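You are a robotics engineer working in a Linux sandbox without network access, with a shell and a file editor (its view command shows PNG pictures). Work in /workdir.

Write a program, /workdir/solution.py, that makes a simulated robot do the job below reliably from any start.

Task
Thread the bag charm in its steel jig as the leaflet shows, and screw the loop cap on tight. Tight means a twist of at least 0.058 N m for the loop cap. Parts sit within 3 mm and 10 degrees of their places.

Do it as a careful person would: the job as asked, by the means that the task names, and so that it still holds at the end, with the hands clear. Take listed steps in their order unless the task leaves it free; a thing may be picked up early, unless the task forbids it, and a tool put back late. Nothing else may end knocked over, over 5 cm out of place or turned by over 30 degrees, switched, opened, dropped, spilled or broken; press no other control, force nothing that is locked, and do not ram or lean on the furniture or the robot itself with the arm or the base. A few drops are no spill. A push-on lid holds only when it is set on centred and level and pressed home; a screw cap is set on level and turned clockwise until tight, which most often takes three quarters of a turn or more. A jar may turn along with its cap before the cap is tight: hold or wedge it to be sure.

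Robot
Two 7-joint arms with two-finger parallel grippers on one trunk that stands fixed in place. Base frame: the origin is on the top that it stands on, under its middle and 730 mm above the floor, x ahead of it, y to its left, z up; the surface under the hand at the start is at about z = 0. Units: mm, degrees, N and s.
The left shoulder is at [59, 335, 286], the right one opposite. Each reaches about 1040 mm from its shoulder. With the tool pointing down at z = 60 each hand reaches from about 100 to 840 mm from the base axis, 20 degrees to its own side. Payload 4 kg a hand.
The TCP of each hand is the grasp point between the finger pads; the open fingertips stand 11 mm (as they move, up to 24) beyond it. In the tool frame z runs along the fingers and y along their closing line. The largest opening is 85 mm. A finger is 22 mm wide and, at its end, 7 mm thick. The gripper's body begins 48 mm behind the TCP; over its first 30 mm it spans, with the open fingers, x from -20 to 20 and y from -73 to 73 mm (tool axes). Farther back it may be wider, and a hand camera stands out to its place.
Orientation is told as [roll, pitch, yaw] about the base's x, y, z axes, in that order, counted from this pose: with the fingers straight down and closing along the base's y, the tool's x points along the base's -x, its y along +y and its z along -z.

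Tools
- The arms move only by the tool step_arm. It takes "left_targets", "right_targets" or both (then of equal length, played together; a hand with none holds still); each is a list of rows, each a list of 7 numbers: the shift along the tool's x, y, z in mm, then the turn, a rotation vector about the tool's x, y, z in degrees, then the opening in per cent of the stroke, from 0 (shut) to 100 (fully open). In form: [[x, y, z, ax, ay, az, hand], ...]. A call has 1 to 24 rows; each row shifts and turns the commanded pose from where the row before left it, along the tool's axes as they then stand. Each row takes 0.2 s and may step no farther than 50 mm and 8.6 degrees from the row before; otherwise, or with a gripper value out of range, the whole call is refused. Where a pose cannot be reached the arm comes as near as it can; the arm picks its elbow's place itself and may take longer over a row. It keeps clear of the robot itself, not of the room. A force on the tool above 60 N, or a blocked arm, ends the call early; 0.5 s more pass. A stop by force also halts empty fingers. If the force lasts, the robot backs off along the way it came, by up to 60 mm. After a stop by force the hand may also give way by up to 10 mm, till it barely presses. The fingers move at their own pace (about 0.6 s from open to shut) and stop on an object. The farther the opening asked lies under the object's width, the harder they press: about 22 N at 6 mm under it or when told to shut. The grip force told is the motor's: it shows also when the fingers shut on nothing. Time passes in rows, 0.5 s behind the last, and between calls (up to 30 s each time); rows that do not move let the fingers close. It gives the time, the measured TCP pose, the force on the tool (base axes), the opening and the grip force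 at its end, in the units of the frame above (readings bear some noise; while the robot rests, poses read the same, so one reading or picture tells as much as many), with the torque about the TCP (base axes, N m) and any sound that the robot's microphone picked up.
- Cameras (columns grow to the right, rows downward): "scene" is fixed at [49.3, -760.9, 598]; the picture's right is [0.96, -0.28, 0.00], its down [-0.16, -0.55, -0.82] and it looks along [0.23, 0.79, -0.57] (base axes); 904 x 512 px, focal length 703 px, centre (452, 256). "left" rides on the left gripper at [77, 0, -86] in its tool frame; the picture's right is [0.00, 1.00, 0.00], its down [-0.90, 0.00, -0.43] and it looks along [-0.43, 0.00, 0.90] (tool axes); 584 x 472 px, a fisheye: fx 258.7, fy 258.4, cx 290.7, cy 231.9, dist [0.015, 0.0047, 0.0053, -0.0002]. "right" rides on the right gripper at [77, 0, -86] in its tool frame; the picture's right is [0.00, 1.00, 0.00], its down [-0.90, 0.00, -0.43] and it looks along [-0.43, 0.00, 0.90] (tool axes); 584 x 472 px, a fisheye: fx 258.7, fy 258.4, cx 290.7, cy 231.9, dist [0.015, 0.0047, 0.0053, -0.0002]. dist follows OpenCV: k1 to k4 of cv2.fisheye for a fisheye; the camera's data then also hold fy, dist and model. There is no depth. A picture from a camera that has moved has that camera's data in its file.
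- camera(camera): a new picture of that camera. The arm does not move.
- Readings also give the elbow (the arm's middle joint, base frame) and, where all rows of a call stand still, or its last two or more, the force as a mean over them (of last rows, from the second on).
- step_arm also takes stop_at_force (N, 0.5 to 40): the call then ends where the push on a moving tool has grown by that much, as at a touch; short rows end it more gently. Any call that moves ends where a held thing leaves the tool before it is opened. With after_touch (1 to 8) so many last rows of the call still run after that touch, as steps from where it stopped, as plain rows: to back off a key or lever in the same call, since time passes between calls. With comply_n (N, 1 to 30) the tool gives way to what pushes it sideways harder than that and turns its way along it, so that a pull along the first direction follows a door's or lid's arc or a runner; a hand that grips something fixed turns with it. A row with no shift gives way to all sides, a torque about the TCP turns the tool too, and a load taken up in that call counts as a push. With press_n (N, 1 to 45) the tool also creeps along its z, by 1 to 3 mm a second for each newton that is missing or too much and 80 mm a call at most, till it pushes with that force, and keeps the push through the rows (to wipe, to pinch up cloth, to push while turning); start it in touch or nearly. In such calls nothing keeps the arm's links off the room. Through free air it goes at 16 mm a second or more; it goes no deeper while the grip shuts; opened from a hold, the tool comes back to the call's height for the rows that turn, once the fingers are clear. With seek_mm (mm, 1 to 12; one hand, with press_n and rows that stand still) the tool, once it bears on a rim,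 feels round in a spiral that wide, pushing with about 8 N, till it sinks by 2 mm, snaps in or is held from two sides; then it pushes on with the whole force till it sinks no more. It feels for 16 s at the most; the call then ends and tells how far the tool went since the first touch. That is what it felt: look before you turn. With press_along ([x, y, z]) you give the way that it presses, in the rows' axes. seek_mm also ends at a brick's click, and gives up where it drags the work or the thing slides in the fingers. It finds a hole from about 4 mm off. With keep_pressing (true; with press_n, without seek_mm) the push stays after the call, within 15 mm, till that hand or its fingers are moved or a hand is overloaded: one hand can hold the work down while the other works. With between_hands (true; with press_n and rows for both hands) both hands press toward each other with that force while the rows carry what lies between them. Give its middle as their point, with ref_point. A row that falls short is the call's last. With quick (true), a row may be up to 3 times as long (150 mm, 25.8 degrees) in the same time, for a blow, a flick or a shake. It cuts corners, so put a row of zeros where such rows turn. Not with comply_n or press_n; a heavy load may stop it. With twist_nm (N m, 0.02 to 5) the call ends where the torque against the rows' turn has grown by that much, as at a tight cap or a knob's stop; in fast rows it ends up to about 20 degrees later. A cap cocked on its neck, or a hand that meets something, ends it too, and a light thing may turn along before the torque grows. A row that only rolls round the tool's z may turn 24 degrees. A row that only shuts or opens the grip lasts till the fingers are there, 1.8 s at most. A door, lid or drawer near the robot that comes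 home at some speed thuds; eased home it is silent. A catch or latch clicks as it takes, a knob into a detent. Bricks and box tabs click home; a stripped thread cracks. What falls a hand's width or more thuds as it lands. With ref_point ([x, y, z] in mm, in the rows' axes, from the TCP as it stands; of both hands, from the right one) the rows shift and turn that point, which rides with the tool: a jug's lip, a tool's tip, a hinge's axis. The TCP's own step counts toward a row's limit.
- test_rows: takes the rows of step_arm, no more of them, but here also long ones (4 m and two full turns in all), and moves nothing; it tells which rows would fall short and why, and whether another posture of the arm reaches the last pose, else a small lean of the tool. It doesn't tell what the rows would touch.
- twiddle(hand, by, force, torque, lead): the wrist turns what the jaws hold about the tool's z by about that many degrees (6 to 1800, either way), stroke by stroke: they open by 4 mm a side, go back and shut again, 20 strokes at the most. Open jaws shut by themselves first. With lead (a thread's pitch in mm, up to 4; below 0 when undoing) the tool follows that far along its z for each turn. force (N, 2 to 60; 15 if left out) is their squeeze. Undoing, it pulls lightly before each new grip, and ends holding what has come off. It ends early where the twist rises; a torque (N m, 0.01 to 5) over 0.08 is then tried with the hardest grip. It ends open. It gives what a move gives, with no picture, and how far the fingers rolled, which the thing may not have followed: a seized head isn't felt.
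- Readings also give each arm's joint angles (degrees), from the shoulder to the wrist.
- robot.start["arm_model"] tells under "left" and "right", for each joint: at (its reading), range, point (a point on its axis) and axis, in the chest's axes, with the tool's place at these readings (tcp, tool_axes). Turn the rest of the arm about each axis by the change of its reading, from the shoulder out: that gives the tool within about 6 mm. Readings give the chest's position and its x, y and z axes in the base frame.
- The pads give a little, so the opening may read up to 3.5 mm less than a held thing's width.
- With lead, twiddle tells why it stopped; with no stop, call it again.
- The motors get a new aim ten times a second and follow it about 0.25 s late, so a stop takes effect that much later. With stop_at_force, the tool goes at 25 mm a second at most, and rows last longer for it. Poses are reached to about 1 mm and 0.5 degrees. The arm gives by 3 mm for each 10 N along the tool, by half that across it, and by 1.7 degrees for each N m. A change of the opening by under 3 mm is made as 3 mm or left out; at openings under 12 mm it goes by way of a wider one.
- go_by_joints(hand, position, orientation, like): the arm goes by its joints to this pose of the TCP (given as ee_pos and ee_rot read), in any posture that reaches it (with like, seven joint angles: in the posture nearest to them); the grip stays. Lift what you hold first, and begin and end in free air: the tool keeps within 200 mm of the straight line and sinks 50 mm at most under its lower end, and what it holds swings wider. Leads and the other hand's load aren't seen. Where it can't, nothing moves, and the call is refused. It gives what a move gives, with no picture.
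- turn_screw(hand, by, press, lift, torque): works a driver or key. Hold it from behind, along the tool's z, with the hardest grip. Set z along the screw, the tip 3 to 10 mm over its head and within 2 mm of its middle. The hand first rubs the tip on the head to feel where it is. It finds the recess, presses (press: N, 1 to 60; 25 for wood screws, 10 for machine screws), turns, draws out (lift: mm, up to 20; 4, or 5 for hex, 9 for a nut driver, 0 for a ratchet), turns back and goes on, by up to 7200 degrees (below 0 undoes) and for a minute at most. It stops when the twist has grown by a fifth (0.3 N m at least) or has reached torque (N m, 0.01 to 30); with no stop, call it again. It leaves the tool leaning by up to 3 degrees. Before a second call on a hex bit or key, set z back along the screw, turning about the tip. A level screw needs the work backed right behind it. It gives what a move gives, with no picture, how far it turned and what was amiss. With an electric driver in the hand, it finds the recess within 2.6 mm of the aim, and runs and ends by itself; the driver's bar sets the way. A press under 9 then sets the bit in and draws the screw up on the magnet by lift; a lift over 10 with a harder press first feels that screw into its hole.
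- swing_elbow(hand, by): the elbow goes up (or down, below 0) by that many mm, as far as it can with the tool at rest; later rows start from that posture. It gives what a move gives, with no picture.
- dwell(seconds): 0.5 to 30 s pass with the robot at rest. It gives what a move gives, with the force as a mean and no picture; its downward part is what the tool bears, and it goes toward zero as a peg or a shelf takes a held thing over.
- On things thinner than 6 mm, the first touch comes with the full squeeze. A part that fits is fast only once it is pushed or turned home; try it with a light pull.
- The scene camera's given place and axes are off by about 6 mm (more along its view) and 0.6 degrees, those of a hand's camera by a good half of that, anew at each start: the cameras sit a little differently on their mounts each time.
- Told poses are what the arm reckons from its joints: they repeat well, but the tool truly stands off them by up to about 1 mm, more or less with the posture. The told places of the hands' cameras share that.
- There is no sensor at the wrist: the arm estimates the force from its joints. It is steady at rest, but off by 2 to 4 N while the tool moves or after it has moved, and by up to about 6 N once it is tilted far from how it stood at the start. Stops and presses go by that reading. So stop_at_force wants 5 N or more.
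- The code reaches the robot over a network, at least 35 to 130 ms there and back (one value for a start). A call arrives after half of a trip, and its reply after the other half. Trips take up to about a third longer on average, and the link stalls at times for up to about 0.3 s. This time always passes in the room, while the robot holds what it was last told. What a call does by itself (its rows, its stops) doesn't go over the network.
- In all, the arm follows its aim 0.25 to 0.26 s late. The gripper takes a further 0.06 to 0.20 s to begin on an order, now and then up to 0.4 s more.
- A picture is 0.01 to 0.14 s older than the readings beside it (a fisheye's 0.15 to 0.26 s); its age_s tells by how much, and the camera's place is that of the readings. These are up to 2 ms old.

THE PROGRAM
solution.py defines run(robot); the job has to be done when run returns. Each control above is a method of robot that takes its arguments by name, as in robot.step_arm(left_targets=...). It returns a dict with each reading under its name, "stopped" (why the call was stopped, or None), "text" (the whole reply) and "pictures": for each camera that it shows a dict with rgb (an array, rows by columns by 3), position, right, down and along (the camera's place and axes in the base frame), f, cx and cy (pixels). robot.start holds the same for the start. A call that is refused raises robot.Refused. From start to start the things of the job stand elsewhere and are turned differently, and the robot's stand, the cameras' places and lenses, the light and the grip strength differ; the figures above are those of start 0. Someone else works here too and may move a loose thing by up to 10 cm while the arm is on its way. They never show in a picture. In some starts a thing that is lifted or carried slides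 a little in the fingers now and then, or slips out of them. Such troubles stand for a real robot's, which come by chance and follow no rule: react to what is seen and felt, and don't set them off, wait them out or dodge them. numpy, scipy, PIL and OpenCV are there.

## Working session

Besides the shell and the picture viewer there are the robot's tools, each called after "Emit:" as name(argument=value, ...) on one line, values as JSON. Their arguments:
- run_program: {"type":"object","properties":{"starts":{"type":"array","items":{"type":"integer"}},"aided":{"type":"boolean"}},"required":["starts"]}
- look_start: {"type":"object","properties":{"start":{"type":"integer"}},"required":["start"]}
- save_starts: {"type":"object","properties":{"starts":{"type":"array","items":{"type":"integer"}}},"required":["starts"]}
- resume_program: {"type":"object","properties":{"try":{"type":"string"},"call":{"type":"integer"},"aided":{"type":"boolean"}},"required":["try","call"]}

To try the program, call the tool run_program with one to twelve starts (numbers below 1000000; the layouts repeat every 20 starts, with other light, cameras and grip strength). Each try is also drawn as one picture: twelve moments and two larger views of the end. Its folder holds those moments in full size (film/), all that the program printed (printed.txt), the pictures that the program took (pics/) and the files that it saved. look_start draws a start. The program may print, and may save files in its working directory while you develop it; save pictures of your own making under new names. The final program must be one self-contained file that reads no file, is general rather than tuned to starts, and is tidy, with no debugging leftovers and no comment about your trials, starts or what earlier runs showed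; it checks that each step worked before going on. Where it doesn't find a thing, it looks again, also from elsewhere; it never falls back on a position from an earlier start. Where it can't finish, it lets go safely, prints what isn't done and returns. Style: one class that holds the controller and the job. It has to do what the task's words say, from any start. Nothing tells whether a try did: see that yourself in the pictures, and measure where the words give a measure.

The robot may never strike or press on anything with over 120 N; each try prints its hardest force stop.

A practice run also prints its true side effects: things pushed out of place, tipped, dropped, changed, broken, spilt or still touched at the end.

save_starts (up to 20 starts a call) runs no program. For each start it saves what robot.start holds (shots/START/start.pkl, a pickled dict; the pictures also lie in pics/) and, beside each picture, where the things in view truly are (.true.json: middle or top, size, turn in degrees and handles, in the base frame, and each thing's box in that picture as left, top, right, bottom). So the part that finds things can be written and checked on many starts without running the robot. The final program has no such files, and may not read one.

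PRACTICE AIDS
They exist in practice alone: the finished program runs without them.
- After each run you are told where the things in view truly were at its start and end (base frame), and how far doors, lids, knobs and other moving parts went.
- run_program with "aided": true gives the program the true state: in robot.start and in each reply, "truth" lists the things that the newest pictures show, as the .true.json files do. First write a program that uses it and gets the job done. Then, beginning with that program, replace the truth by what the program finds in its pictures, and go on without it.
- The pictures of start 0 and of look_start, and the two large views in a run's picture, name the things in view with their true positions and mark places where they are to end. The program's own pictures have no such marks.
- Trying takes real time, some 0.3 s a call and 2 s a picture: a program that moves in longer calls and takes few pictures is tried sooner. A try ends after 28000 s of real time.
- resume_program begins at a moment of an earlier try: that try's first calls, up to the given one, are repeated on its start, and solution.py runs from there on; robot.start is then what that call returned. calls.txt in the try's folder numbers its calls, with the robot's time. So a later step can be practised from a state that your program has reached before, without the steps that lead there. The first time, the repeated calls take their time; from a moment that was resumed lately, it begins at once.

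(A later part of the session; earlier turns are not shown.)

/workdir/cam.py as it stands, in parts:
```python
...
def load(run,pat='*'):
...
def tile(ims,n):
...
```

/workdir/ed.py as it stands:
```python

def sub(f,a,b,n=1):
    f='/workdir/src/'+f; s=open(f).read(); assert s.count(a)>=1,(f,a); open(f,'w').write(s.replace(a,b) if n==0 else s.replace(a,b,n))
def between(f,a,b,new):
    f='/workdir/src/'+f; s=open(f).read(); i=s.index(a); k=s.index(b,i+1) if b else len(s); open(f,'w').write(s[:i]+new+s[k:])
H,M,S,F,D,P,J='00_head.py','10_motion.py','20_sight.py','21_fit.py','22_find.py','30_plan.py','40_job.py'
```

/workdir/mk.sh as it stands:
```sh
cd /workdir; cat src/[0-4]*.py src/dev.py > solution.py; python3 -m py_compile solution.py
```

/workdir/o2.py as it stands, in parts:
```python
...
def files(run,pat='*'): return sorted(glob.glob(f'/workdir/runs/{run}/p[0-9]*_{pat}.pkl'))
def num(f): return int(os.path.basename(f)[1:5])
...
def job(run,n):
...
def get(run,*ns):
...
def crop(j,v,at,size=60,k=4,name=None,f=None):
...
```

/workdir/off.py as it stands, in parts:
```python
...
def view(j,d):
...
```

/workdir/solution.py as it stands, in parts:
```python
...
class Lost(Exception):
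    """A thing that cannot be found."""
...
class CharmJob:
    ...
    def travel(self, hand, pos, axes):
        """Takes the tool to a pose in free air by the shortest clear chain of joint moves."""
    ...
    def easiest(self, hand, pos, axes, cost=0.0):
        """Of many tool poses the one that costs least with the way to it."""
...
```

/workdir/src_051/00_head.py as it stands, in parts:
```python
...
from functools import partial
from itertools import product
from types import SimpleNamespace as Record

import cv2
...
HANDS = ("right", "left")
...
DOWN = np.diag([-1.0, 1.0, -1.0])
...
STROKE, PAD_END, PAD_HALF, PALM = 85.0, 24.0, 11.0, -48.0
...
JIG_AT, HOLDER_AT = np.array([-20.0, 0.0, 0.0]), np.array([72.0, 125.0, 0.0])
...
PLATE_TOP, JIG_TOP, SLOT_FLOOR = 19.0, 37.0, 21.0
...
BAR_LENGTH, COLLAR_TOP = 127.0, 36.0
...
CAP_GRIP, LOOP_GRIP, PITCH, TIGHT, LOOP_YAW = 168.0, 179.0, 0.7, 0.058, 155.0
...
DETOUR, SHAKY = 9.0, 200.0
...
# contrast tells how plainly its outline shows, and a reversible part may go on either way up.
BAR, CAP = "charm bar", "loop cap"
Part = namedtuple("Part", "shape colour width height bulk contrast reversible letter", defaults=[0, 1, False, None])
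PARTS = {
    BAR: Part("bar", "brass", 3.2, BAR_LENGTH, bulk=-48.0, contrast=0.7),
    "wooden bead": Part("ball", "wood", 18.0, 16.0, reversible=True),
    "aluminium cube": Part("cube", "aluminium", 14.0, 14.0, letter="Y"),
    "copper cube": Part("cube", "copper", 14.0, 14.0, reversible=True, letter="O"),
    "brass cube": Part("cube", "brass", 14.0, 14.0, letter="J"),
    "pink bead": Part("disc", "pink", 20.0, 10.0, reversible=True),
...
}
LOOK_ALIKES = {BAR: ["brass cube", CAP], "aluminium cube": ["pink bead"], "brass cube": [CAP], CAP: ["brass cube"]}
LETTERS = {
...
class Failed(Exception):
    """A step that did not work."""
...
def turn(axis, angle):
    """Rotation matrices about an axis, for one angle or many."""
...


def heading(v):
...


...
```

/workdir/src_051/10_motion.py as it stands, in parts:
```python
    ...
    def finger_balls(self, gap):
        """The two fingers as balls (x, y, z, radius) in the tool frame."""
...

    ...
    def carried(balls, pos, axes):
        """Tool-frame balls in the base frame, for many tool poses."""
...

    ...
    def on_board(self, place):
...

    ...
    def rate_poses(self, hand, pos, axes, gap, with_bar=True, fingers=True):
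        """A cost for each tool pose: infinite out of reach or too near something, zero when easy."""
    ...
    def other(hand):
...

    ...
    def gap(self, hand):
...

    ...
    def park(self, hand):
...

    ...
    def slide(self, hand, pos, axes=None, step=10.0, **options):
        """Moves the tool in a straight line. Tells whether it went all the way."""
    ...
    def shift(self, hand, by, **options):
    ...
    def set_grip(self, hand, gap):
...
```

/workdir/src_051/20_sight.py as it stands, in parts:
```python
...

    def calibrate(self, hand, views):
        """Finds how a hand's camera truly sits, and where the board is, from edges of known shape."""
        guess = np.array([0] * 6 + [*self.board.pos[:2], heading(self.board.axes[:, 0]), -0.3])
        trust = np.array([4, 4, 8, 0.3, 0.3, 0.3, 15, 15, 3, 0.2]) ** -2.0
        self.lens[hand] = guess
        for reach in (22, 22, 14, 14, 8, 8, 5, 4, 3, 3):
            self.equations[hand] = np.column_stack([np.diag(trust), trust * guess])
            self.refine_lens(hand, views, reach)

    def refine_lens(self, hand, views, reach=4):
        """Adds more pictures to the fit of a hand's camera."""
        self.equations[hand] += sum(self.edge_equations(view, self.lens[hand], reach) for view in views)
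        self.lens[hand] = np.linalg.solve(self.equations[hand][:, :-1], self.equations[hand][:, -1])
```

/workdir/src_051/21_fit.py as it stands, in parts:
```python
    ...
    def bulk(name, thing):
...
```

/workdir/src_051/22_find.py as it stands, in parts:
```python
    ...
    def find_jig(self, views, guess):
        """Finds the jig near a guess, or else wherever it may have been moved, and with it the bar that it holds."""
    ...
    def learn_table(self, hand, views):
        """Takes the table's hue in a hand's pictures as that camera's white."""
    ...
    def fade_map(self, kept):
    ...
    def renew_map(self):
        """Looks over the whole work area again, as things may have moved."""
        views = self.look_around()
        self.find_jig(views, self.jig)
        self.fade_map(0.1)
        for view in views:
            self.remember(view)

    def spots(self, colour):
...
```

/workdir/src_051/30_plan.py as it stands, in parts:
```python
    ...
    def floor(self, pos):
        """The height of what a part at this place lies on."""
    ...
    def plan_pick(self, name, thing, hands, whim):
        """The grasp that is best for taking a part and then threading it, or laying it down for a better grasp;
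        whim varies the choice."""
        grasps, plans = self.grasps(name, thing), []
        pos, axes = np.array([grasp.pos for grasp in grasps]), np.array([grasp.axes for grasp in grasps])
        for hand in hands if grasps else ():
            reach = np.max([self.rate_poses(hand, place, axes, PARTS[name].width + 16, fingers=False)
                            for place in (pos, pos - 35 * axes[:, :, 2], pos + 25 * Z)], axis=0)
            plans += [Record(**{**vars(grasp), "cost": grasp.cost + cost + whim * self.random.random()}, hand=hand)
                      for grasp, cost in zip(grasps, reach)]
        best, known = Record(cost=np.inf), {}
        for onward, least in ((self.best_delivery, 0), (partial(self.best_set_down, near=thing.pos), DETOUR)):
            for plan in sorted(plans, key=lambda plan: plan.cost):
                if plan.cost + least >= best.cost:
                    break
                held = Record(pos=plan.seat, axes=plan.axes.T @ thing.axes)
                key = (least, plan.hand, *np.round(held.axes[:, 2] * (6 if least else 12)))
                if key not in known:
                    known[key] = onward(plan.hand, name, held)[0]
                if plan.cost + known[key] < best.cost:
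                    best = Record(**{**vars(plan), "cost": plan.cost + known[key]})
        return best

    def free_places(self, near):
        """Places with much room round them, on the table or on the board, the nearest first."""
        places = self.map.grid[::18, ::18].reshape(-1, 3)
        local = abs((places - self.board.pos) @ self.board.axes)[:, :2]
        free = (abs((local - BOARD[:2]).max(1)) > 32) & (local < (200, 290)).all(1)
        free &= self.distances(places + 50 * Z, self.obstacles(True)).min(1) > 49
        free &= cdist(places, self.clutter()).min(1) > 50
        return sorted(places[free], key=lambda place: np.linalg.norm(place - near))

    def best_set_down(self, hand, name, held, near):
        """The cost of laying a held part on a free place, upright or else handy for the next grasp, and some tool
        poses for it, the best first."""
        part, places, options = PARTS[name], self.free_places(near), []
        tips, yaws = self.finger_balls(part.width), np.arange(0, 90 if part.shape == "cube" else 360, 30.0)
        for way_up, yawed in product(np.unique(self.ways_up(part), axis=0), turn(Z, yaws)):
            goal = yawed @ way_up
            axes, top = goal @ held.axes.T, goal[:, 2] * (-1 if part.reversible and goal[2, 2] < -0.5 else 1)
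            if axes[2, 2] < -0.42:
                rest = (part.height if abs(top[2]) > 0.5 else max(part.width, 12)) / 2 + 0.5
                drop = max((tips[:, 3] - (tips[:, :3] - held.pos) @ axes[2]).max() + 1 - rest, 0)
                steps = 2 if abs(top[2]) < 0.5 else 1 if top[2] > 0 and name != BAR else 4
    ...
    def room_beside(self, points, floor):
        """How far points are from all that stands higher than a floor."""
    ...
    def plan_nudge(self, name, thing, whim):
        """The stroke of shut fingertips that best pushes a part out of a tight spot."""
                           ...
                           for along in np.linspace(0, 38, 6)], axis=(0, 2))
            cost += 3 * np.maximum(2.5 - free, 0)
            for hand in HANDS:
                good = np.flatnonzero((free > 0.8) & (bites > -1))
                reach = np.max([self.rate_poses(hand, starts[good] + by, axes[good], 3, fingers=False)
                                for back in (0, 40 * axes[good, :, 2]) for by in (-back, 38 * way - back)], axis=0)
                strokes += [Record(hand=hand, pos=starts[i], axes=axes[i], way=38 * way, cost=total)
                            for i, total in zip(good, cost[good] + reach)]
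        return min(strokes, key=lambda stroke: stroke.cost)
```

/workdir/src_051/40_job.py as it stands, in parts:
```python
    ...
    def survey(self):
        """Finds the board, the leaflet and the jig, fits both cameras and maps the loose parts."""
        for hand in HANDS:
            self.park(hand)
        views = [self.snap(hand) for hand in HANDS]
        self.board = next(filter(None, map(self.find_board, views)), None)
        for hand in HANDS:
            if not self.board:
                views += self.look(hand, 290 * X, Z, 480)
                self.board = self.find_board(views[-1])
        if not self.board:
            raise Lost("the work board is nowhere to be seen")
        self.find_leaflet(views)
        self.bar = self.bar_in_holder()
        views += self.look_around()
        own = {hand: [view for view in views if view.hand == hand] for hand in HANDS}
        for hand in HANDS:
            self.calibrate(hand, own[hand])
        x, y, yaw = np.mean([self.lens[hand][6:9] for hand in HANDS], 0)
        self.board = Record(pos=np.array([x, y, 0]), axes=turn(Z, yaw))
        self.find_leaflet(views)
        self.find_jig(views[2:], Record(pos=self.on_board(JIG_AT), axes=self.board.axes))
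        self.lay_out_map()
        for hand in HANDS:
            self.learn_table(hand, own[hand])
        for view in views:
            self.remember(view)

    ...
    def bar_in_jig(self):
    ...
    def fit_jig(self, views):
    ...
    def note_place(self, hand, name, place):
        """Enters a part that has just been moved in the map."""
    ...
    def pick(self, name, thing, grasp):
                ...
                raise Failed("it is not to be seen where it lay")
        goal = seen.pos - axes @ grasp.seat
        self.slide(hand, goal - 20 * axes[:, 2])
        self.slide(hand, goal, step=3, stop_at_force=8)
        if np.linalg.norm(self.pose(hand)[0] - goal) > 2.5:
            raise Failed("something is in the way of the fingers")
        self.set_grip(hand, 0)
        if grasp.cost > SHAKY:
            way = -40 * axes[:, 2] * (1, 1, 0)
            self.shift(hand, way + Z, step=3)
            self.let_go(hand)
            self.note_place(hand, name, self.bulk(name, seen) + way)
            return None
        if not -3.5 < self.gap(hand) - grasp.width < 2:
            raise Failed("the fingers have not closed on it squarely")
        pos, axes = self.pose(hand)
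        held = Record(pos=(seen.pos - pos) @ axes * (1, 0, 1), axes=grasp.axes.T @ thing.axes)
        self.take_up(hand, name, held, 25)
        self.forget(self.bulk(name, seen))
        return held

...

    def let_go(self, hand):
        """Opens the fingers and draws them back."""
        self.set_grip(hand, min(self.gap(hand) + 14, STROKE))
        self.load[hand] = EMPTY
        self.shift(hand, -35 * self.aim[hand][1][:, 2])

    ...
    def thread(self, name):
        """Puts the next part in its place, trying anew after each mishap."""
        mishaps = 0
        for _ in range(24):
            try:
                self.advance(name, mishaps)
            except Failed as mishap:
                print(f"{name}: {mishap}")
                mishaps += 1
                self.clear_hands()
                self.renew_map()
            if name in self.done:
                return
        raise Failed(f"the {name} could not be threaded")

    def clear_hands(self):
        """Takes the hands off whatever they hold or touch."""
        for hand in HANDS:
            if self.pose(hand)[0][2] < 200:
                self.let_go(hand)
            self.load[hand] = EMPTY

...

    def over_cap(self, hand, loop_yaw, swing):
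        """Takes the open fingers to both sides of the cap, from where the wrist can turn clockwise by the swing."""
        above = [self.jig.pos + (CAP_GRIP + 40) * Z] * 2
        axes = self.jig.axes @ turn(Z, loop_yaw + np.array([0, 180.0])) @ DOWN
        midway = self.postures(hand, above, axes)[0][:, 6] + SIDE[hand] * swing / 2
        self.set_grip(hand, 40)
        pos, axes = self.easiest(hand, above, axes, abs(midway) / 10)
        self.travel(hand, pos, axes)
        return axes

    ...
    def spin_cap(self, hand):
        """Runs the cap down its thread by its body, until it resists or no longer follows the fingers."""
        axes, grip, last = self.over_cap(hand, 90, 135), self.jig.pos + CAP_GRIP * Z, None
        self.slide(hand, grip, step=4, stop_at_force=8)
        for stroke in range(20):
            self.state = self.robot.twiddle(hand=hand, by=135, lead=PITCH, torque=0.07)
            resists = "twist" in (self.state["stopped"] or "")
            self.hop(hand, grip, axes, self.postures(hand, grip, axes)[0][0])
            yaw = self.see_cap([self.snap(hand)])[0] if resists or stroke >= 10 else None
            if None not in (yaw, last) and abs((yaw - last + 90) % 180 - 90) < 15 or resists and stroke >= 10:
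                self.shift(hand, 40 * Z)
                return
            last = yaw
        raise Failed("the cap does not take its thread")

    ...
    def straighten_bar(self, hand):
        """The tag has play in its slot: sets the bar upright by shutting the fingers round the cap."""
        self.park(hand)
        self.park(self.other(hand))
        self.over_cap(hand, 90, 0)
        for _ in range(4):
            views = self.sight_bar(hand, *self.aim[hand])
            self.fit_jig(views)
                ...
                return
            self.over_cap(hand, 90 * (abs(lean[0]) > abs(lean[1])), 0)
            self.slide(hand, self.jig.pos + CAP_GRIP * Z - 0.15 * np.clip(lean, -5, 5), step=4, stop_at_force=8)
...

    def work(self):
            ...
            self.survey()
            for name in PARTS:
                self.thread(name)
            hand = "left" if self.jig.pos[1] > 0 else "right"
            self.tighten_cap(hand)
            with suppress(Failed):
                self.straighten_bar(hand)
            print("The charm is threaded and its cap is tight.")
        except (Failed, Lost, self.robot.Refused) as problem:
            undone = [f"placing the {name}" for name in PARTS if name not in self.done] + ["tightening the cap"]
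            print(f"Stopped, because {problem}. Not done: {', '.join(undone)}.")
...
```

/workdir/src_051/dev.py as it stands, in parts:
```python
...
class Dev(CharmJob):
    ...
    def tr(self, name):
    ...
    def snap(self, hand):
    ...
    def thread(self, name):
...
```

View /workdir/v.png

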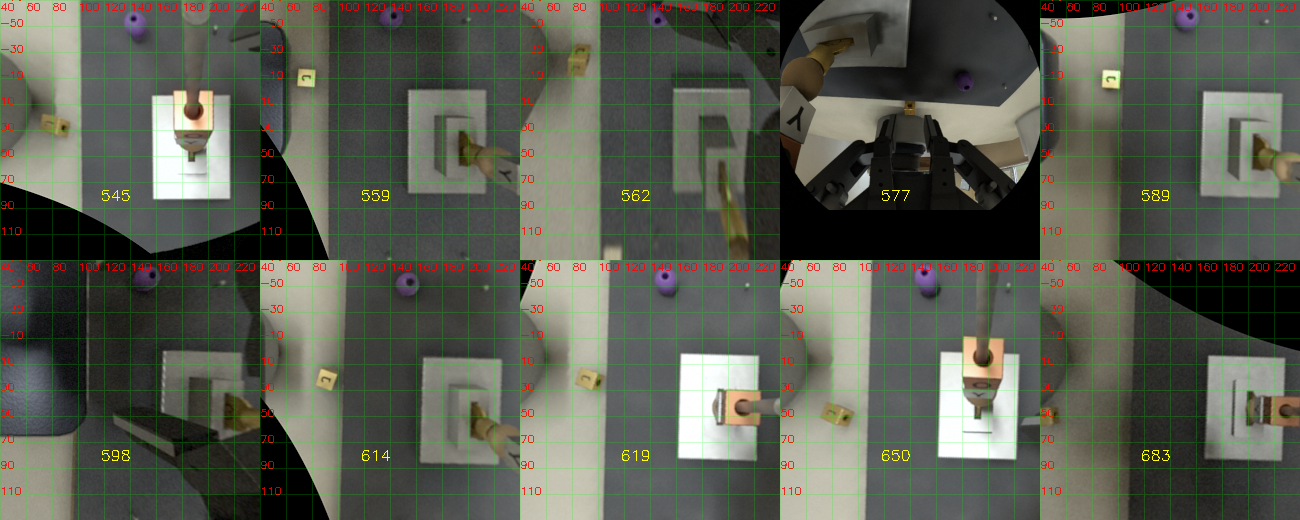

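```bash
cd /workdir && cat > e.py <<'E'
from ed import *
between(P,"        best, known = Record(cost=np.inf), {}\n","    def free_places(",'''        best, known = Record(cost=np.inf), {}
        plans.sort(key=attrgetter("cost"))
        for onward, least in ((self.best_delivery, 0), (partial(self.best_set_down, near=thing.pos), DETOUR)):
            for plan in plans:
                if plan.cost + least >= min(best.cost, SHAKY):
                    break
                held = Record(pos=plan.seat, axes=plan.axes.T @ thing.axes)
                key = (least, plan.hand, *np.round(held.axes[:, 2] * (6 if least else 12)))
                if key not in known:
                    known[key] = onward(plan.hand, name, held)[0]
                if plan.cost + known[key] < best.cost:
                    best = Record(**{**vars(plan), "cost": plan.cost + known[key]})
        for plan in plans:
            if SHAKY < plan.cost < best.cost:
                plan.way = self.free_drag(plan, self.floor(thing.pos))
                length = np.linalg.norm(plan.way)
                plan.cost += max(25 - length, 0) / 2 if length > 7 else np.inf
                best = min(best, plan, key=attrgetter("cost"))
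        return best

    def free_drag(self, grasp, floor):
        """How far a part can be drawn toward the wrist before it, the fingers or the hand would meet something."""
        ways = np.outer(np.arange(0, -41, -2.5), grasp.axes[:, 2] * (1, 1, 0))
        balls = np.vstack([self.finger_balls(grasp.width), self.finger_balls(grasp.gap), (*grasp.seat, 10)])
        swept = self.carried(balls, grasp.pos + ways, grasp.axes)
        room = self.room_beside(swept[..., :3], floor).reshape(len(ways), -1) - balls[:, 3]
        clear = (room > np.minimum(room[0] - 0.1, 1)).all(1)
        for back in (0, 35 * grasp.axes[:, 2]):
            clear &= np.isfinite(self.rate_poses(grasp.hand, grasp.pos + ways - back, [grasp.axes] * len(ways),
                                                 grasp.gap, fingers=False))
        return ways[np.argmin([*clear[1:], False])]

''')
sub(P,"return min(strokes, key=lambda stroke: stroke.cost)",'return min(strokes, key=attrgetter("cost"))')
sub(H,"from itertools import product\n","from itertools import product\nfrom operator import attrgetter\n")
sub(J,"""            way = -40 * axes[:, 2] * (1, 1, 0)
            self.shift(hand, way + Z, step=3)
            self.let_go(hand)
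            self.note_place(hand, name, self.bulk(name, seen) + way)
""","""            self.shift(hand, grasp.way + Z, step=3, stop_at_force=9)
            self.let_go(hand, grasp.gap - self.gap(hand))
            self.note_place(hand, name, self.bulk(name, seen) + grasp.way)
""")
sub(J,"def let_go(self, hand):","def let_go(self, hand, wider=14):")
sub(J,"min(self.gap(hand) + 14, STROKE))","min(self.gap(hand) + max(wider, 4), STROKE))")
# the board
sub(J,"""        own = {hand: [view for view in views if view.hand == hand] for hand in HANDS}
        for hand in HANDS:
            self.calibrate(hand, own[hand])
        x, y, yaw = np.mean([self.lens[hand][6:9] for hand in HANDS], 0)
        self.board = Record(pos=np.array([x, y, 0]), axes=turn(Z, yaw))
""","""        self.calibrate(views)
""")
sub(J,"self.learn_table(hand, own[hand])","self.learn_table(hand, [view for view in views if view.hand == hand])")
between(S,"    def calibrate(self, hand, views):","    def refine_lens(",'''    def calibrate(self, views):
        """Finds how the hands' cameras truly sit, and where the board is, from edges of known shape."""
        guess = np.array([0] * 6 + [*self.board.pos[:2], heading(self.board.axes[:, 0]), -0.3])
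        trust = np.array([4, 4, 8, 0.3, 0.3, 0.3, 15, 15, 3, 0.2]) ** -2.0
        for hand in HANDS:
            self.lens[hand] = guess
            for reach in (22, 22, 14, 14, 8, 8, 5, 4, 3, 3):
                self.equations[hand] = np.column_stack([np.diag(trust), trust * guess])
                self.refine_lens(hand, [view for view in views if view.hand == hand], reach)
        x, y, yaw = np.mean([self.lens[hand][6:9] for hand in HANDS], 0)
        self.board = Record(pos=np.array([x, y, 0]), axes=turn(Z, yaw))

''')
sub(D,"""        self.find_jig(views, self.jig)
        self.fade_map(0.1)
""","""        self.find_jig(views, self.jig)
        if np.linalg.norm(self.jig.pos - self.on_board(JIG_AT)) > 3:
            self.calibrate(views)
        self.fade_map(0.1)
""")
sub(J,"for _ in range(24):","for _ in range(40):")
# squaring
sub(J,"""    def clear_hands(self):
""",'''    def square_cubes(self, hand):
        """The cubes spin freely on the bar: lines up their letters by shutting the fingers round all three."""
        width = PARTS[TOP_CUBE].width
        self.park(self.other(hand))
        for yaw in (90, 0):
            self.over_bar(hand, yaw)
            self.fit_jig([self.snap(hand)])
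            above = self.aim[hand][0]
            if self.slide(hand, self.jig.pos + (SLOT_FLOOR + BAR_LENGTH + PALM + 5) * Z, step=5, stop_at_force=8):
                self.set_grip(hand, width)
            flush = self.gap(hand) < width + 1.2
            self.set_grip(hand, 40)
            self.slide(hand, above)
            if flush:
                return
        print("The cubes could not be lined up.")

    def clear_hands(self):
''')
sub(J,'''    def over_cap(self, hand, loop_yaw, swing):
        """Takes the open fingers to both sides of the cap, from where the wrist can turn clockwise by the swing."""
        above = [self.jig.pos + (CAP_GRIP + 40) * Z] * 2
        axes = self.jig.axes @ turn(Z, loop_yaw + np.array([0, 180.0])) @ DOWN
''','''    def over_bar(self, hand, yaw, swing=0):
        """Takes the open fingers over the bar, with a yaw from which the wrist can turn clockwise by the swing."""
        above = [self.jig.pos + (CAP_GRIP + 40) * Z] * 2
        axes = self.jig.axes @ turn(Z, yaw + np.array([0, 180.0])) @ DOWN
''')
sub(J,"self.over_cap(hand, 90, 0)","self.over_bar(hand, 90)")
sub(J,"self.over_cap(hand, 90 * (abs(lean[0]) > abs(lean[1])), 0)","self.over_bar(hand, 90 * (abs(lean[0]) > abs(lean[1])))")
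sub(J,"self.over_cap(","self.over_bar(",0)
sub(J,"""            for name in PARTS:
                self.thread(name)
            hand = "left" if self.jig.pos[1] > 0 else "right"
""","""            hand = "left" if self.jig.pos[1] > 0 else "right"
            for name in PARTS:
                self.thread(name)
                if name == TOP_CUBE:
                    with suppress(Failed):
                        self.square_cubes(hand)
""")
sub(H,'BAR, CAP = "charm bar", "loop cap"','BAR, TOP_CUBE, CAP = "charm bar", "brass cube", "loop cap"')
sub(H,'    "brass cube": Part(','    TOP_CUBE: Part(')
sub(H,'LOOK_ALIKES = {BAR: ["brass cube", CAP], "aluminium cube": ["pink bead"], "brass cube": [CAP], CAP: ["brass cube"]}','LOOK_ALIKES = {BAR: [TOP_CUBE, CAP], "aluminium cube": ["pink bead"], TOP_CUBE: [CAP], CAP: [TOP_CUBE]}')
E
python3 e.py && grep -n "over_cap\|calibrate" src/*.py smoke.py; sed -n 70,125p src/dev.py
```

```text
src/20_sight.py:108:    def calibrate(self, views):
src/22_find.py:112:            self.calibrate(views)
src/40_job.py:19:        self.calibrate(views)

    def fit_part(self, name, views, near):
        f = super().fit_part(name, views, near); self.log('  fit', name, [v.n for v in views], self.desc(name, f)); return f

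    def shows(self, name, views, found):
        ok = super().shows(name, views, found)
        self.log('  shows', traceback.extract_stack()[-2].name, ok, self.desc(name, found) if len(views) == 1 or not ok else ''); return ok

    def fit_bar(self, views, foot):
        f = super().fit_bar(views, foot); c, s = self.tr(BAR)
        self.log('  bar tip', (f.axes[:, 2] * 127)[:2], 'm %.2f' % f.mark, 'jig', self.jig.pos[:2], '%.1f' % heading(self.jig.axes[:, 0]), '%.2f' % self.jig.mark, c, s); return f

    def plan_pick(self, *a):
        t = time.time(); g = super().plan_pick(*a)
        self.log('  plan %.1f' % g.cost, *((g.hand, 'seat', g.seat, 'z', g.axes[:, 2], 'gap', g.gap) if np.isfinite(g.cost) else ()), '%.1fs' % (time.time() - t)); return g

    def fit_held(self, name, views, held):
        if self.KEEP: pickle.dump((name, [v.n for v in views], vars(held)), open(f'h{views[0].n:04d}.pkl', 'wb'))
        real, held = held, Record(**vars(held))
        try: return super().fit_held(name, views, real)
        finally:
            c, s = self.tr(name); p, A = self.pose(views[0].hand); p0, A0 = views[0].tool; f = self.lastfit
            self.log('  held', held.pos, '->', (f.pos - p0) @ A0, 'turn', Rotation.from_matrix(A0.T @ f.axes @ held.axes.T).as_rotvec(degrees=True), 'm %.2f' % f.mark, 'true', None if c is None else (c - p) @ A, s)

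    def nudge(self, name, thing, stroke):
        super().nudge(name, thing, stroke); self.log('  NUDGE', thing.pos, self.tr(name))

    def insert(self, hand, name, held):
        self.pecks = []
        try: return super().insert(hand, name, held)
        finally: self.log('  pecks', *self.pecks)

    peck_at = None

    def peck(self, hand, name, held, place, sinks):
        self.peck_at = self.mate * (1, 1, 0) + place * Z - self.aim[hand][1] @ held.pos
        try: return super().peck(hand, name, held, place, sinks)
        finally: self.peck_at = None

    def find_mate(self, *a):
        self.mate = super().find_mate(*a); return self.mate

    def keep_hold(self, hand):
        if self.peck_at is not None: self.pecks.append(self.pose(hand)[0] - self.peck_at)
        super().keep_hold(hand)

    def set_down(self, hand, name, *a):
        super().set_down(hand, name, *a); self.log('  SETDOWN', self.tr(name), self.aim[hand][1][:, 2])

    def see_cap(self, views):
        r = super().see_cap(views); self.log('  cap yaw %.0f lean %s' % r, self.tr(CAP), 'jig', self.jig.pos, self.tr('beading jig')); return r

    def refit(self, name, views, *a, **k):
        f = self.lastfit = super().refit(name, views, *a, **k)
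        if traceback.extract_stack()[-2].name == 'pick': self.log('  hover', self.desc(name, f))
        return f
```

```bash
cd /workdir && cat > e.py <<'E'
from ed import *
sub(J,"self.let_go(hand, grasp.gap - self.gap(hand))","self.let_go(hand, grasp.gap)")
sub(J,"def let_go(self, hand, wider=14):","def let_go(self, hand, gap=None):")
sub(J,"min(self.gap(hand) + max(wider, 4), STROKE))","gap or min(self.gap(hand) + 14, STROKE))")
sub(J,'        print("The cubes could not be lined up.")\n','        raise Failed("the cubes could not be lined up")\n')
sub(J,"""                    with suppress(Failed):
                        self.square_cubes(hand)
""","""                    self.touch_up(self.square_cubes, hand)
""")
sub(J,"""            with suppress(Failed):
                self.straighten_bar(hand)
""","""            self.touch_up(self.straighten_bar, hand)
""")
sub(J,"""            self.let_go(hand)

    def work(self):
""",'''            self.let_go(hand)
        raise Failed("the bar may still lean a little")

    @staticmethod
    def touch_up(step, hand):
        """Makes a correction that the rest of the job does not depend on."""
        try:
            step(hand)
        except Failed as problem:
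            print(f"Left as it is: {problem}.")

    def work(self):
''')
E
python3 e.py; cat > strip.py <<'E'
from o2 import *
K=int(sys.argv[1])
run='049_start147'
j=job(run,num(files(run)[11])); j.state=pickle.load(open(files(run)[1],'rb'))['last']; j.done=[BAR,'wooden bead','aluminium cube']; j.bar=j.bar_in_jig(); j.fade_map(0)
rng=np.random.default_rng(K); O=Rotation.create_group('O').as_matrix()
for xy in [(71,20),(60,17),(88,22),(75,-10),(56,0),(88,-20),(88,50),(60,-35),(70,45)][K::2]:
  for name in ('teal bead','brass cube'):
    th=Record(pos=np.array([*xy,8.5 if name=='teal bead' else 7]),axes=Rotation.random(random_state=rng).as_matrix() if name=='teal bead' else turn(Z,rng.uniform(0,90)*(xy[0]<85))@O[rng.integers(24)])
    log=[]; t=time.time()
    for step in range(10):
        g=j.plan_pick(name,th,HANDS,1)
        if g.cost<SHAKY: log.append('GRASP %.0f'%g.cost); break
        n=j.plan_nudge(name,th,1)
        if np.isfinite(n.cost) and not (np.isfinite(g.cost) and rng.random()<0.4): th.pos=th.pos+0.75*n.way; log.append('nudge%s(%.0f) %s'%('*'*int(np.isfinite(g.cost)),n.cost,th.pos[:2].round())); th.axes=turn(Z,rng.normal()*15)@th.axes
        elif np.isfinite(g.cost): th.pos=th.pos+g.way; log.append('drag(%.0f) %s'%(g.cost,th.pos[:2].round()))
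        else: log.append('STUCK'); break
    print(xy,name,*log,'%.1fs'%((time.time()-t)/len(log)),flush=True)
E
(python3 strip.py 0 > a0.txt 2>&1 & sleep 2; python3 strip.py 1 > a1.txt 2>&1; wait); cat a0.txt a1.txt
```

```text
(71, 20) teal bead GRASP 16 2.5s
(71, 20) brass cube nudge*(6) [78. -8.] GRASP 5 2.7s
(88, 22) teal bead nudge(24) [74. 47.] GRASP 9 4.2s
(88, 22) brass cube nudge(27) [74. 47.] GRASP 27 3.5s
(56, 0) teal bead nudge*(14) [56. 28.] drag(237) [65. 47.] GRASP 21 6.3s
(56, 0) brass cube nudge*(21) [63. 28.] GRASP 31 3.3s
(88, 50) teal bead nudge(6) [60. 50.] GRASP 10 2.2s
(88, 50) brass cube nudge(8) [60. 50.] nudge(-9) [45. 75.] GRASP 3 2.1s
(70, 45) teal bead GRASP 13 1.1s
(70, 45) brass cube nudge(-7) [63. 73.] GRASP 22 1.5s
(60, 17) teal bead nudge(4) [80. -3.] GRASP 15 4.0s
(60, 17) brass cube nudge*(11) [74. -8.] GRASP 9 2.5s
(75, -10) teal bead GRASP 16 5.6s
(75, -10) brass cube GRASP 9 0.3s
(88, -20) teal bead nudge(5) [88.  8.] nudge(5) [88. 37.] nudge(21) [74. 62.] GRASP 4 5.5s
(88, -20) brass cube GRASP 24 1.0s
(60, -35) teal bead GRASP 16 4.4s
(60, -35) brass cube GRASP 26 0.8s
```

```bash
cd /workdir && cat > src/strip.py <<'E'

class Stress(Dev):
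    did = ()
    def pick(self, name, thing, grasp):
        held = super().pick(name, thing, grasp)
        if not held: self.log('  DRAG', thing.pos, grasp.way, self.tr(name), self.tr('black work board'))
        if held and name not in self.did and name in ('brass cube', 'pink bead', 'teal bead', CAP):
            self.did += (name,); hand = grasp.hand
            g = np.random.default_rng(int(abs(self.board.pos[0] * 1000)) + len(self.did))
            for _ in range(30):
                p = np.array([g.uniform(62, 88), g.uniform(-35, 35), 32])
                A = Rotation.random(3000, random_state=g).as_matrix(); A = A[A[:, 2, 2] < -0.5]
                cost = self.rate_poses(hand, p - A @ held.pos, A, self.gap(hand) + 14)
                try:
                    pos, axes = self.easiest(hand, p - A @ held.pos - 35 * A[:, :, 2], A, cost)
                    self.travel(hand, pos, axes); break
                except OutOfReach: pass
            else: return held
            self.shift(hand, 35 * axes[:, 2], step=6); self.let_go(hand)
            self.log('  SETDOWN PLACED', p, self.tr(name))
            raise Failed('placed')
        return held
    def square_cubes(self, hand):
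        names = ('aluminium cube', 'copper cube', 'brass cube', BAR, 'beading jig')
        self.log('  SQUARE before', *map(self.tr, names))
        super().square_cubes(hand); self.log('  SQUARE after', *map(self.tr, names))
    def tighten_cap(self, hand): raise Lost('enough')
Dev = Stress
E
sh mk.sh; cat src/strip.py >> solution.py; python3 -m py_compile solution.py; cat smoke.py | head -30; cat rep.py
```

```text
"""Replays a saved survey through the current code, and checks names."""
from o2 import *
import ast,builtins,_off
src=open('solution.py').read(); t=ast.parse(src)
defs={n.name for n in ast.walk(t) if isinstance(n,ast.FunctionDef)}
sets={n.attr for n in ast.walk(t) if isinstance(n,ast.Attribute) and isinstance(n.ctx,ast.Store)}
print('unknown attrs',{n.attr for n in ast.walk(t) if isinstance(n,ast.Attribute) and isinstance(n.value,ast.Name) and n.value.id=='self'}-defs-sets)
stored={n.id for n in ast.walk(t) if isinstance(n,ast.Name) and isinstance(n.ctx,ast.Store)}|{n.arg for n in ast.walk(t) if isinstance(n,ast.arg)}|defs|set(dir(builtins))|set(dir(_off))|{n.name for n in ast.walk(t) if isinstance(n,ast.ExceptHandler)}
print('unknown names',{n.id for n in ast.walk(t) if isinstance(n,ast.Name)}-stored)
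run='036_start54'; fs=iter(files(run)); j=CharmJob(Replay()); snap=j.snap
def nxt(hand):
    d=pickle.load(open(next(fs),'rb')); d['rgb']=cv2.imdecode(d['rgb'],1); j.robot.d=d; return snap(hand)
j.snap=nxt; j.park=lambda h:None; j.look=lambda h,*a:[nxt(h)]
j.survey(); print('survey',j.board.pos,j.jig.pos,j.leaflet.pos,len(j.clutter()))
import sys,re,glob
def c(l):
    l=re.sub(r'\[ +','[',l); l=re.sub(' +',' ',l); return l.replace('array(','').replace('. ',' ').replace('.]',']').replace(' ]',']').replace('; the commanded pose is now the measured one','').rstrip()
for d in sorted(glob.glob(f'runs/{sys.argv[1]}*'),key=lambda d:int(d.split('start')[1])):
    L=open(d+'/log.txt').read().splitlines(); print('#',d[5:],c(L[-1]),'OK' if L[-2].startswith('The charm') or 'because enough' in L[-2] else 'FAIL'); last=None; n=0
    for l in L[:-1]:
        keep=not re.match(r'\d+ \d+ ',l) and 'twiddle' not in l and 'STOP' not in l or 'SETDOWN' in l or 'NUDGE' in l or ('pecks' in l and l.count('[')>2) or 'shows seated False' in l
        if keep and not l.startswith(('  File','    ','The charm')):
            l=c(l)
            if 'pecks' in l: l=l[:l.index('pecks')]+'pecks x%d last %s'%(l.count('['),l[l.rindex('['):])
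            if l!=last and n<int(sys.argv[2] if sys.argv[2:] else 12): print('   ',l[:190]); n+=1
            last=l
```

Emit:
run_program(starts=[167,168,154,149], aided=true)

```text
start 167: the program ran to its end; ended at 1704 s after 733 calls; force stops 0; side effects: none; picture: runs/052_start167/film.png
truly, at the start (base frame, mm): charm bar middle [278.0, 166.0, 72.0], turned -90.0 degrees; wooden bead middle [311.0, -201.0, 8.0], turned 72.0 degrees; aluminium cube middle [81.0, 77.0, 7.0], turned -117.0 degrees; copper cube middle [103.0, -91.0, 16.0], turned 70.0 degrees; brass cube middle [119.0, 42.0, 16.0], turned -58.0 degrees; pink bead middle [132.0, 260.0, 5.0], turned 98.0 degrees; teal bead middle [284.0, -106.0, 17.0], turned -141.0 degrees; loop cap middle [274.0, 74.0, 16.0], turned -1.0 degrees; leaflet middle [451.0, 76.0, 133.0], turned -85.0 degrees; white bead middle [206.0, -114.0, 14.0], turned -90.0 degrees; beading jig middle [186.0, 41.0, 23.0], turned -90.0 degrees; black work board middle [206.0, 41.0, 12.0], turned -90.0 degrees; purple bead middle [144.0, -54.0, 17.0], turned -90.0 degrees
truly, at the end (base frame, mm): charm bar middle [187.0, 41.0, 84.0], turned -90.0 degrees; wooden bead middle [187.0, 42.0, 65.0], turned 120.0 degrees; aluminium cube middle [188.0, 41.0, 94.0], turned -90.0 degrees; copper cube middle [189.0, 42.0, 108.0], turned 0.0 degrees; brass cube middle [188.0, 42.0, 80.0], turned -90.0 degrees; pink bead middle [132.0, 260.0, 5.0], turned 98.0 degrees; teal bead middle [284.0, -106.0, 17.0], turned -141.0 degrees; loop cap middle [274.0, 74.0, 16.0], turned -1.0 degrees

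start 168: the program ran to its end; ended at 5519 s after 2150 calls; force stops 0; side effects: none; picture: runs/052_start168/film.png
truly, at the start (base frame, mm): charm bar middle [278.0, 166.0, 72.0], turned -90.0 degrees; wooden bead middle [101.0, 51.0, 17.0], turned -49.0 degrees; aluminium cube middle [145.0, 246.0, 7.0], turned 135.0 degrees; copper cube middle [34.0, 92.0, 7.0], turned -156.0 degrees; brass cube middle [161.0, -215.0, 7.0], turned 44.0 degrees; pink bead middle [196.0, 257.0, 5.0], turned -108.0 degrees; teal bead middle [125.0, 159.0, 17.0], turned 103.0 degrees; loop cap middle [64.0, -173.0, 7.0], turned -19.0 degrees; leaflet middle [453.0, 49.0, 133.0], turned -83.0 degrees; beading jig middle [186.0, 41.0, 23.0], turned -90.0 degrees; black work board middle [206.0, 41.0, 12.0], turned -90.0 degrees; white bead middle [206.0, -114.0, 14.0], turned -90.0 degrees; purple bead middle [144.0, -54.0, 17.0], turned -90.0 degrees
truly, at the end (base frame, mm):

start 154: the program ran to its end; ended at 2432 s after 1044 calls; force stops 0; side effects: none; picture: runs/052_start154/film.png
truly, at the start (base frame, mm): charm bar middle [278.0, 166.0, 72.0], turned -90.0 degrees; wooden bead middle [297.0, -93.0, 17.0], turned 140.0 degrees; aluminium cube middle [52.0, 112.0, 7.0], turned 73.0 degrees; copper cube middle [315.0, 53.0, 16.0], turned -158.0 degrees; brass cube middle [311.0, 155.0, 16.0], turned 136.0 degrees; pink bead middle [103.0, -9.0, 14.0], turned -109.0 degrees; teal bead middle [218.0, -55.0, 17.0], turned -130.0 degrees; loop cap middle [337.0, 214.0, 7.0], turned 10.0 degrees; leaflet middle [466.0, 88.0, 133.0], turned -91.0 degrees; white bead middle [206.0, -114.0, 14.0], turned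 -90.0 degrees; beading jig middle [186.0, 41.0, 23.0], turned -90.0 degrees; black work board middle [206.0, 41.0, 12.0], turned -90.0 degrees; purple bead middle [144.0, -54.0, 17.0], turned -90.0 degrees
truly, at the end (base frame, mm): charm bar middle [188.0, 41.0, 84.0], turned -90.0 degrees; wooden bead middle [187.0, 41.0, 65.0], turned 150.0 degrees; aluminium cube middle [189.0, 41.0, 80.0], turned 0.0 degrees; copper cube middle [189.0, 41.0, 94.0], turned -90.0 degrees; brass cube middle [190.0, 42.0, 108.0], turned -89.0 degrees; pink bead middle [190.0, 41.0, 120.0], turned -4.0 degrees; teal bead middle [191.0, 41.0, 132.0], turned -43.0 degrees; loop cap middle [191.0, 41.0, 156.0], turned -26.0 degrees

start 149: the program ran to its end; ended at 5797 s after 1941 calls; force stops 0; side effects: none; picture: runs/052_start149/film.png
truly, at the start (base frame, mm): charm bar middle [278.0, 66.0, 72.0], turned -90.0 degrees; wooden bead middle [246.0, 7.0, 17.0], turned -116.0 degrees; aluminium cube middle [242.0, 126.0, 16.0], turned 134.0 degrees; copper cube middle [175.0, -328.0, 7.0], turned 50.0 degrees; brass cube middle [287.0, -30.0, 16.0], turned -177.0 degrees; pink bead middle [302.0, 200.0, 5.0], turned 175.0 degrees; teal bead middle [325.0, -70.0, 8.0], turned 83.0 degrees; loop cap middle [320.0, -254.0, 7.0], turned 180.0 degrees; leaflet middle [462.0, -101.0, 133.0], turned -86.0 degrees; white bead middle [206.0, -214.0, 14.0], turned -90.0 degrees
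truly, at the end (base frame, mm): charm bar middle [186.0, -59.0, 84.0], turned -90.0 degrees; wooden bead middle [187.0, -59.0, 65.0], turned 12.0 degrees; aluminium cube middle [186.0, -58.0, 80.0], turned 180.0 degrees; copper cube middle [186.0, -60.0, 94.0], turned 179.0 degrees; brass cube middle [187.0, -60.0, 108.0], turned -92.0 degrees; teal bead middle [325.0, -70.0, 8.0], turned 83.0 degrees; loop cap middle [320.0, -254.0, 7.0], turned 180.0 degrees
```

```bash
cd /workdir; grep -A22 "== aluminium" runs/052_start167/log.txt | cut -c1-200; python3 rep.py 052 14
```

```text
96 195 == aluminium cube
109 224   fit aluminium cube [101, 105, 109] [81.2 77.2  7. ] m 1.39 tilt 0 yaw 153 err [0.2 0.2 0. ] T yaw -117 tilt 0
109 224   fit pink bead [101, 105, 109] [83.4 77.7  8.8] m 1.04 tilt 156 yaw -23 err [ -48.6 -182.3    3.8] T yaw 98 tilt 0
109 224   shows locate True 
109 224   plan inf 0.2s
111 236   plan inf 0.1s
122 261   NUDGE [81.2 77.2  7. ] (array([ 79., 107.,   7.]), 'T yaw -97 tilt 0')
137 295   fit aluminium cube [128, 132, 137] [ 79.3 106.9   7. ] m 1.44 tilt 0 yaw 82 err [ 0.3 -0.1  0. ] T yaw -97 tilt 0
137 295   fit pink bead [128, 132, 137] [ 79.  106.9   9. ] m 0.93 tilt 0 yaw -65 err [ -53.  -153.1    4. ] T yaw 98 tilt 0
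137 295   shows locate True 
137 295   plan 5.3 left seat [ 5.7  0.  20.7] z [-0.5  0.1 -0.9] gap 30.0 0.2s
140 307   plan 0.9 right seat [ 0.   0.  18.5] z [ 0.  0. -1.] gap 30.0 0.2s
145 316   hover [ 80.1 106.9   7. ] m 1.75 tilt 0 yaw 83 err [ 1.1 -0.1  0. ] T yaw -97 tilt 0
   STOP 154 go_by_joints stopped (right hand): the held thing left the tool; the commanded pose is now the measured one
   HEARD 154 thud
154 329   pecks
aluminium cube: the part has slipped from the fingers
196 435   fit aluminium cube [187, 191, 196] [111.9  50.6  16. ] m 0.88 tilt 180 yaw 86 err [ -0.1   8.6 -14. ] T yaw 180 tilt 0
196 435   fit pink bead [187, 191, 196] [116.7  45.4  17.1] m 1.25 tilt 125 yaw -21 err [ -15.3 -214.6   12.1] T yaw 98 tilt 0
196 435   shows locate False [116.7  45.4  17.1] m 1.25 tilt 125 yaw -21 err [ -15.3 -214.6   12.1] T yaw 98 tilt 0
247 547   fit aluminium cube [239, 243, 247] [111.4  49.8  16. ] m 0.85 tilt 180 yaw -117 err [ -0.6   7.8 -14. ] T yaw 180 tilt 0
247 547   fit pink bead [239, 243, 247] [119.5  43.   17.7] m 1.30 tilt 0 yaw -3 err [ -12.5 -217.    12.7] T yaw 98 tilt 0
247 547   shows locate False [119.5  43.   17.7] m 1.30 tilt 0 yaw -3 err [ -12.5 -217.    12.7] T yaw 98 tilt 0
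# 052_start149 1941 5797 END cpu 406 FAIL
    200 466 SETDOWN PLACED [85.8 3.3 32] ([73., -3., 7]), 'T yaw 86 tilt 90')
    brass cube: placed
    304 732 SETDOWN PLACED [85.1 -11 32] ([60., -20., 5]), 'T yaw -164 tilt 0')
    pink bead: placed
    pink bead: something is in the way of the fingers
    pink bead: it is not to be seen where it lay
    pink bead: there is no room for the fingers
    pink bead: it is not to be seen where it lay
    pink bead: there is no room for the fingers
    Stopped, because the pink bead could not be threaded Not done: placing the pink bead, placing the teal bead, placing the loop cap, tightening the cap.
# 052_start154 1043 2432 END cpu 151 OK
    199 452 SETDOWN PLACED [64.3 4.9 32] ([64., 6., 32]), 'oldT yaw 170 tilt 41')
    brass cube: placed
    264 619 NUDGE [87.3 63.1 7] ([84., 35., 7]), 'oldT yaw -11 tilt 180')
    293 691 NUDGE [83.6 34.4 7] ([84., 35., 7]), 'oldT yaw -11 tilt 180')
    327 760 SETDOWN ([274., 109., 16]), 'T yaw 31 tilt 180') [0.1 -0.1 -1]
    358 836 SETDOWN ([273., 71., 16]), 'T yaw -2 tilt 90') [0.1 -0.1 -1]
    456 1054 SETDOWN PLACED [85.1 2.6 32] ([91., 4., 10]), 'T yaw -90 tilt 124')
    pink bead: placed
    511 1185 NUDGE [91.6 4.2 10.1] ([88., 8., 9]), 'T yaw -82 tilt 142')
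    537 1240 NUDGE [88.1 7.6 9.3] ([79., 37., 5]), 'T yaw -78 tilt 180')
    562 1298 NUDGE [78.9 36.4 5] ([62., 62., 5]), 'oldT yaw -77 tilt 180')
    pink bead: the part has slipped from the fingers
    732 1702 SETDOWN PLACED [86.6 -9.6 32] ([79., 16., 8]), 'T yaw -63 tilt 180')
    teal bead: placed
# 052_start167 733 1704 END cpu 99 FAIL
    122 261 NUDGE [81.2 77.2 7] ([79., 107., 7]), 'T yaw -97 tilt 0')
     HEARD 154 thud
    aluminium cube: the part has slipped from the fingers
    354 807 shows seated False [186.6 40.1 80] m 1.54 tilt 0 yaw 0 err [84.6 -2.9 64] T yaw -5 tilt 180
    357 809 shows seated False [186.2 40.5 80] m 1.49 tilt 0 yaw -0 err [84.2 -2.5 64] T yaw -5 tilt 180
    360 815 shows seated False [186.5 39.8 80.1] m 1.55 tilt 0 yaw 0 err [84.5 -3.2 64.1] T yaw -5 tilt 180
    aluminium cube: it is not in its place
    aluminium cube: the right arm was stopped on its way (stopped (right hand): the held thing left the tool)
    466 1068 NUDGE [88.1 69.1 7] ([61., 54., 7]), 'T yaw 85 tilt 90')
    493 1141 NUDGE [60.8 53.6 7] ([51., 81., 7]), 'T yaw 107 tilt 90')
    573 1303 shows seated False [187.7 41.5 94] m 0.66 tilt 0 yaw -2 err [-1.3 -0.5 -14] T yaw 0 tilt 1
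    576 1306 shows seated False [189.3 40.7 93.7] m 0.78 tilt 0 yaw -27 err [0.3 -1.3 -14.3] T yaw 0 tilt 1
    579 1311 shows seated False [185.7 40.7 94] m 0.80 tilt 0 yaw -1 err [-3.3 -1.3 -14] T yaw 0 tilt 1
    copper cube: it is not in its place
# 052_start168 2150 5519 END cpu 482 FAIL
    125 298 NUDGE [144.7 245.7 7] ([176., 245., 7]), 'T yaw 135 tilt 0')
    150 363 NUDGE [175.7 245.1 7] ([207., 246., 7]), 'T yaw 132 tilt 0')
    175 426 NUDGE [207 245.4 7] ([174., 247., 7]), 'T yaw 125 tilt 0')
    280 676 SETDOWN PLACED [85.4 -25.8 32] ([78., 17., 7]), 'T yaw 85 tilt 180')
    brass cube: placed
    349 853 NUDGE [77.5 16.5 7] ([78., 17., 7]), 'oldT yaw 85 tilt 180')
    374 908 NUDGE [74.8 46.3 7] ([78., 17., 7]), 'oldT yaw 85 tilt 180')
    397 962 NUDGE [77.7 16.5 7] ([75., 45., 7]), 'T yaw 101 tilt 180')
    423 1017 NUDGE [74.3 45.1 7] ([75., 45., 7]), 'oldT yaw 101 tilt 180')
    446 1071 NUDGE [77.4 15.2 7] ([75., 45., 7]), 'oldT yaw 101 tilt 180')
    473 1134 NUDGE [73.7 44.3 7] ([75., 45., 7]), 'oldT yaw 101 tilt 180')
     SLOW 502 127 deg 9.2 s cpu 0.0 stand 79 column 79 45 other 24 right [65 46 -4 69 -29 111 144] [71 67 0 49 11 97 17]
    509 1223 SETDOWN ([274., 110., 16]), 'T yaw 0 tilt 90') [0.1 -0.1 -1]
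    609 1459 SETDOWN PLACED [84.3 -16.1 32] ([85., -16., 32]), 'oldT yaw -57 tilt 16')
```

```bash
cd /workdir && grep -A42 "== aluminium" runs/052_start167/log.txt | tail -20 | cut -c1-200; cat > t_tmp.py <<'E'
from o2 import *
run='052_start167'; ims=[]
for n in (187,191,196,239,243,247):
    j,(v,)=get(run,n); ims.append(crop(j,v,(115,42,22),70,4))
for f in files(run):
    if 290<num(f)<361 and f.split('_',2)[2][:-4] in ('pick','sight_bar','seated'):
        j,(v,)=get(run,num(f)); ims.append(crop(j,v,v.T['brass cube']['centre'],70,4))
cv2.imwrite('v.png',tile(ims[:12],4))
E
python3 t_tmp.py
```

```text
258 576   fit aluminium cube [251, 255, 258] [ 206.1 -114.2   16. ] m 1.11 tilt 0 yaw -25 err [  94.1 -156.2  -14. ] T yaw 180 tilt 0
258 576   fit pink bead [251, 255, 258] [ 206.1 -114.2   14. ] m 1.89 tilt 0 yaw 2 err [  74.1 -374.2    9. ] T yaw 98 tilt 0
258 576   shows locate False [ 206.1 -114.2   14. ] m 1.89 tilt 0 yaw 2 err [  74.1 -374.2    9. ] T yaw 98 tilt 0
270 600   fit aluminium cube [263, 266, 270] [272.5  81.1  17.2] m 1.15 tilt 11 yaw -87 err [160.5  39.1 -12.8] T yaw 180 tilt 0
270 600   fit pink bead [263, 266, 270] [272.4  79.3  14.7] m 1.38 tilt 55 yaw 49 err [ 140.4 -180.7    9.7] T yaw 98 tilt 0
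270 600   shows locate False [272.4  79.3  14.7] m 1.38 tilt 55 yaw 49 err [ 140.4 -180.7    9.7] T yaw 98 tilt 0
327 753   fit aluminium cube [320, 324, 327] [119.2  41.7  16. ] m 1.53 tilt 0 yaw 31 err [  7.2  -0.3 -14. ] T yaw 180 tilt 0
327 753   fit pink bead [320, 324, 327] [118.7  42.7  14. ] m 1.41 tilt 180 yaw 24 err [ -13.3 -217.3    9. ] T yaw 98 tilt 0
327 753   shows locate True 
327 753   plan 3.8 left seat [ 1.6  0.  19.6] z [-0.1 -0.1 -1. ] gap 30.0 0.2s
328 758   plan 2.0 right seat [ 1.6  0.  19.6] z [-0.1 -0.1 -1. ] gap 30.0 0.2s
333 767   hover [119.   41.2  16. ] m 1.71 tilt 0 yaw 32 err [  7.   -0.8 -14. ] T yaw 180 tilt 0
345 781   bar tip [0.5 0.3] m 1.19 jig [185.6  40.5] 0.1 1.57 [186.  41.  84.] T yaw -89 tilt 0
345 781   held [ 1.8  0.  19.1] -> [ 1.1  0.  18.6] turn [-0. -2.  0.] m 1.61 true [-10.1  -0.    6.7] T yaw -179 tilt 7
347 788   pecks [ -0.5  -0.4 -11.3]
354 807   shows seated False [186.6  40.1  80. ] m 1.54 tilt 0 yaw 0 err [84.6 -2.9 64. ] T yaw -5 tilt 180
357 809   shows seated False [186.2  40.5  80. ] m 1.49 tilt 0 yaw -0 err [84.2 -2.5 64. ] T yaw -5 tilt 180
360 815   shows seated False [186.5  39.8  80.1] m 1.55 tilt 0 yaw 0 err [84.5 -3.2 64.1] T yaw -5 tilt 180
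aluminium cube: it is not in its place
400 910   fit aluminium cube [392, 396, 400] [102.3  43.2  16. ] m 1.91 tilt 180 yaw -5 err [0.3 0.2 0. ] T yaw -5 tilt 180
```

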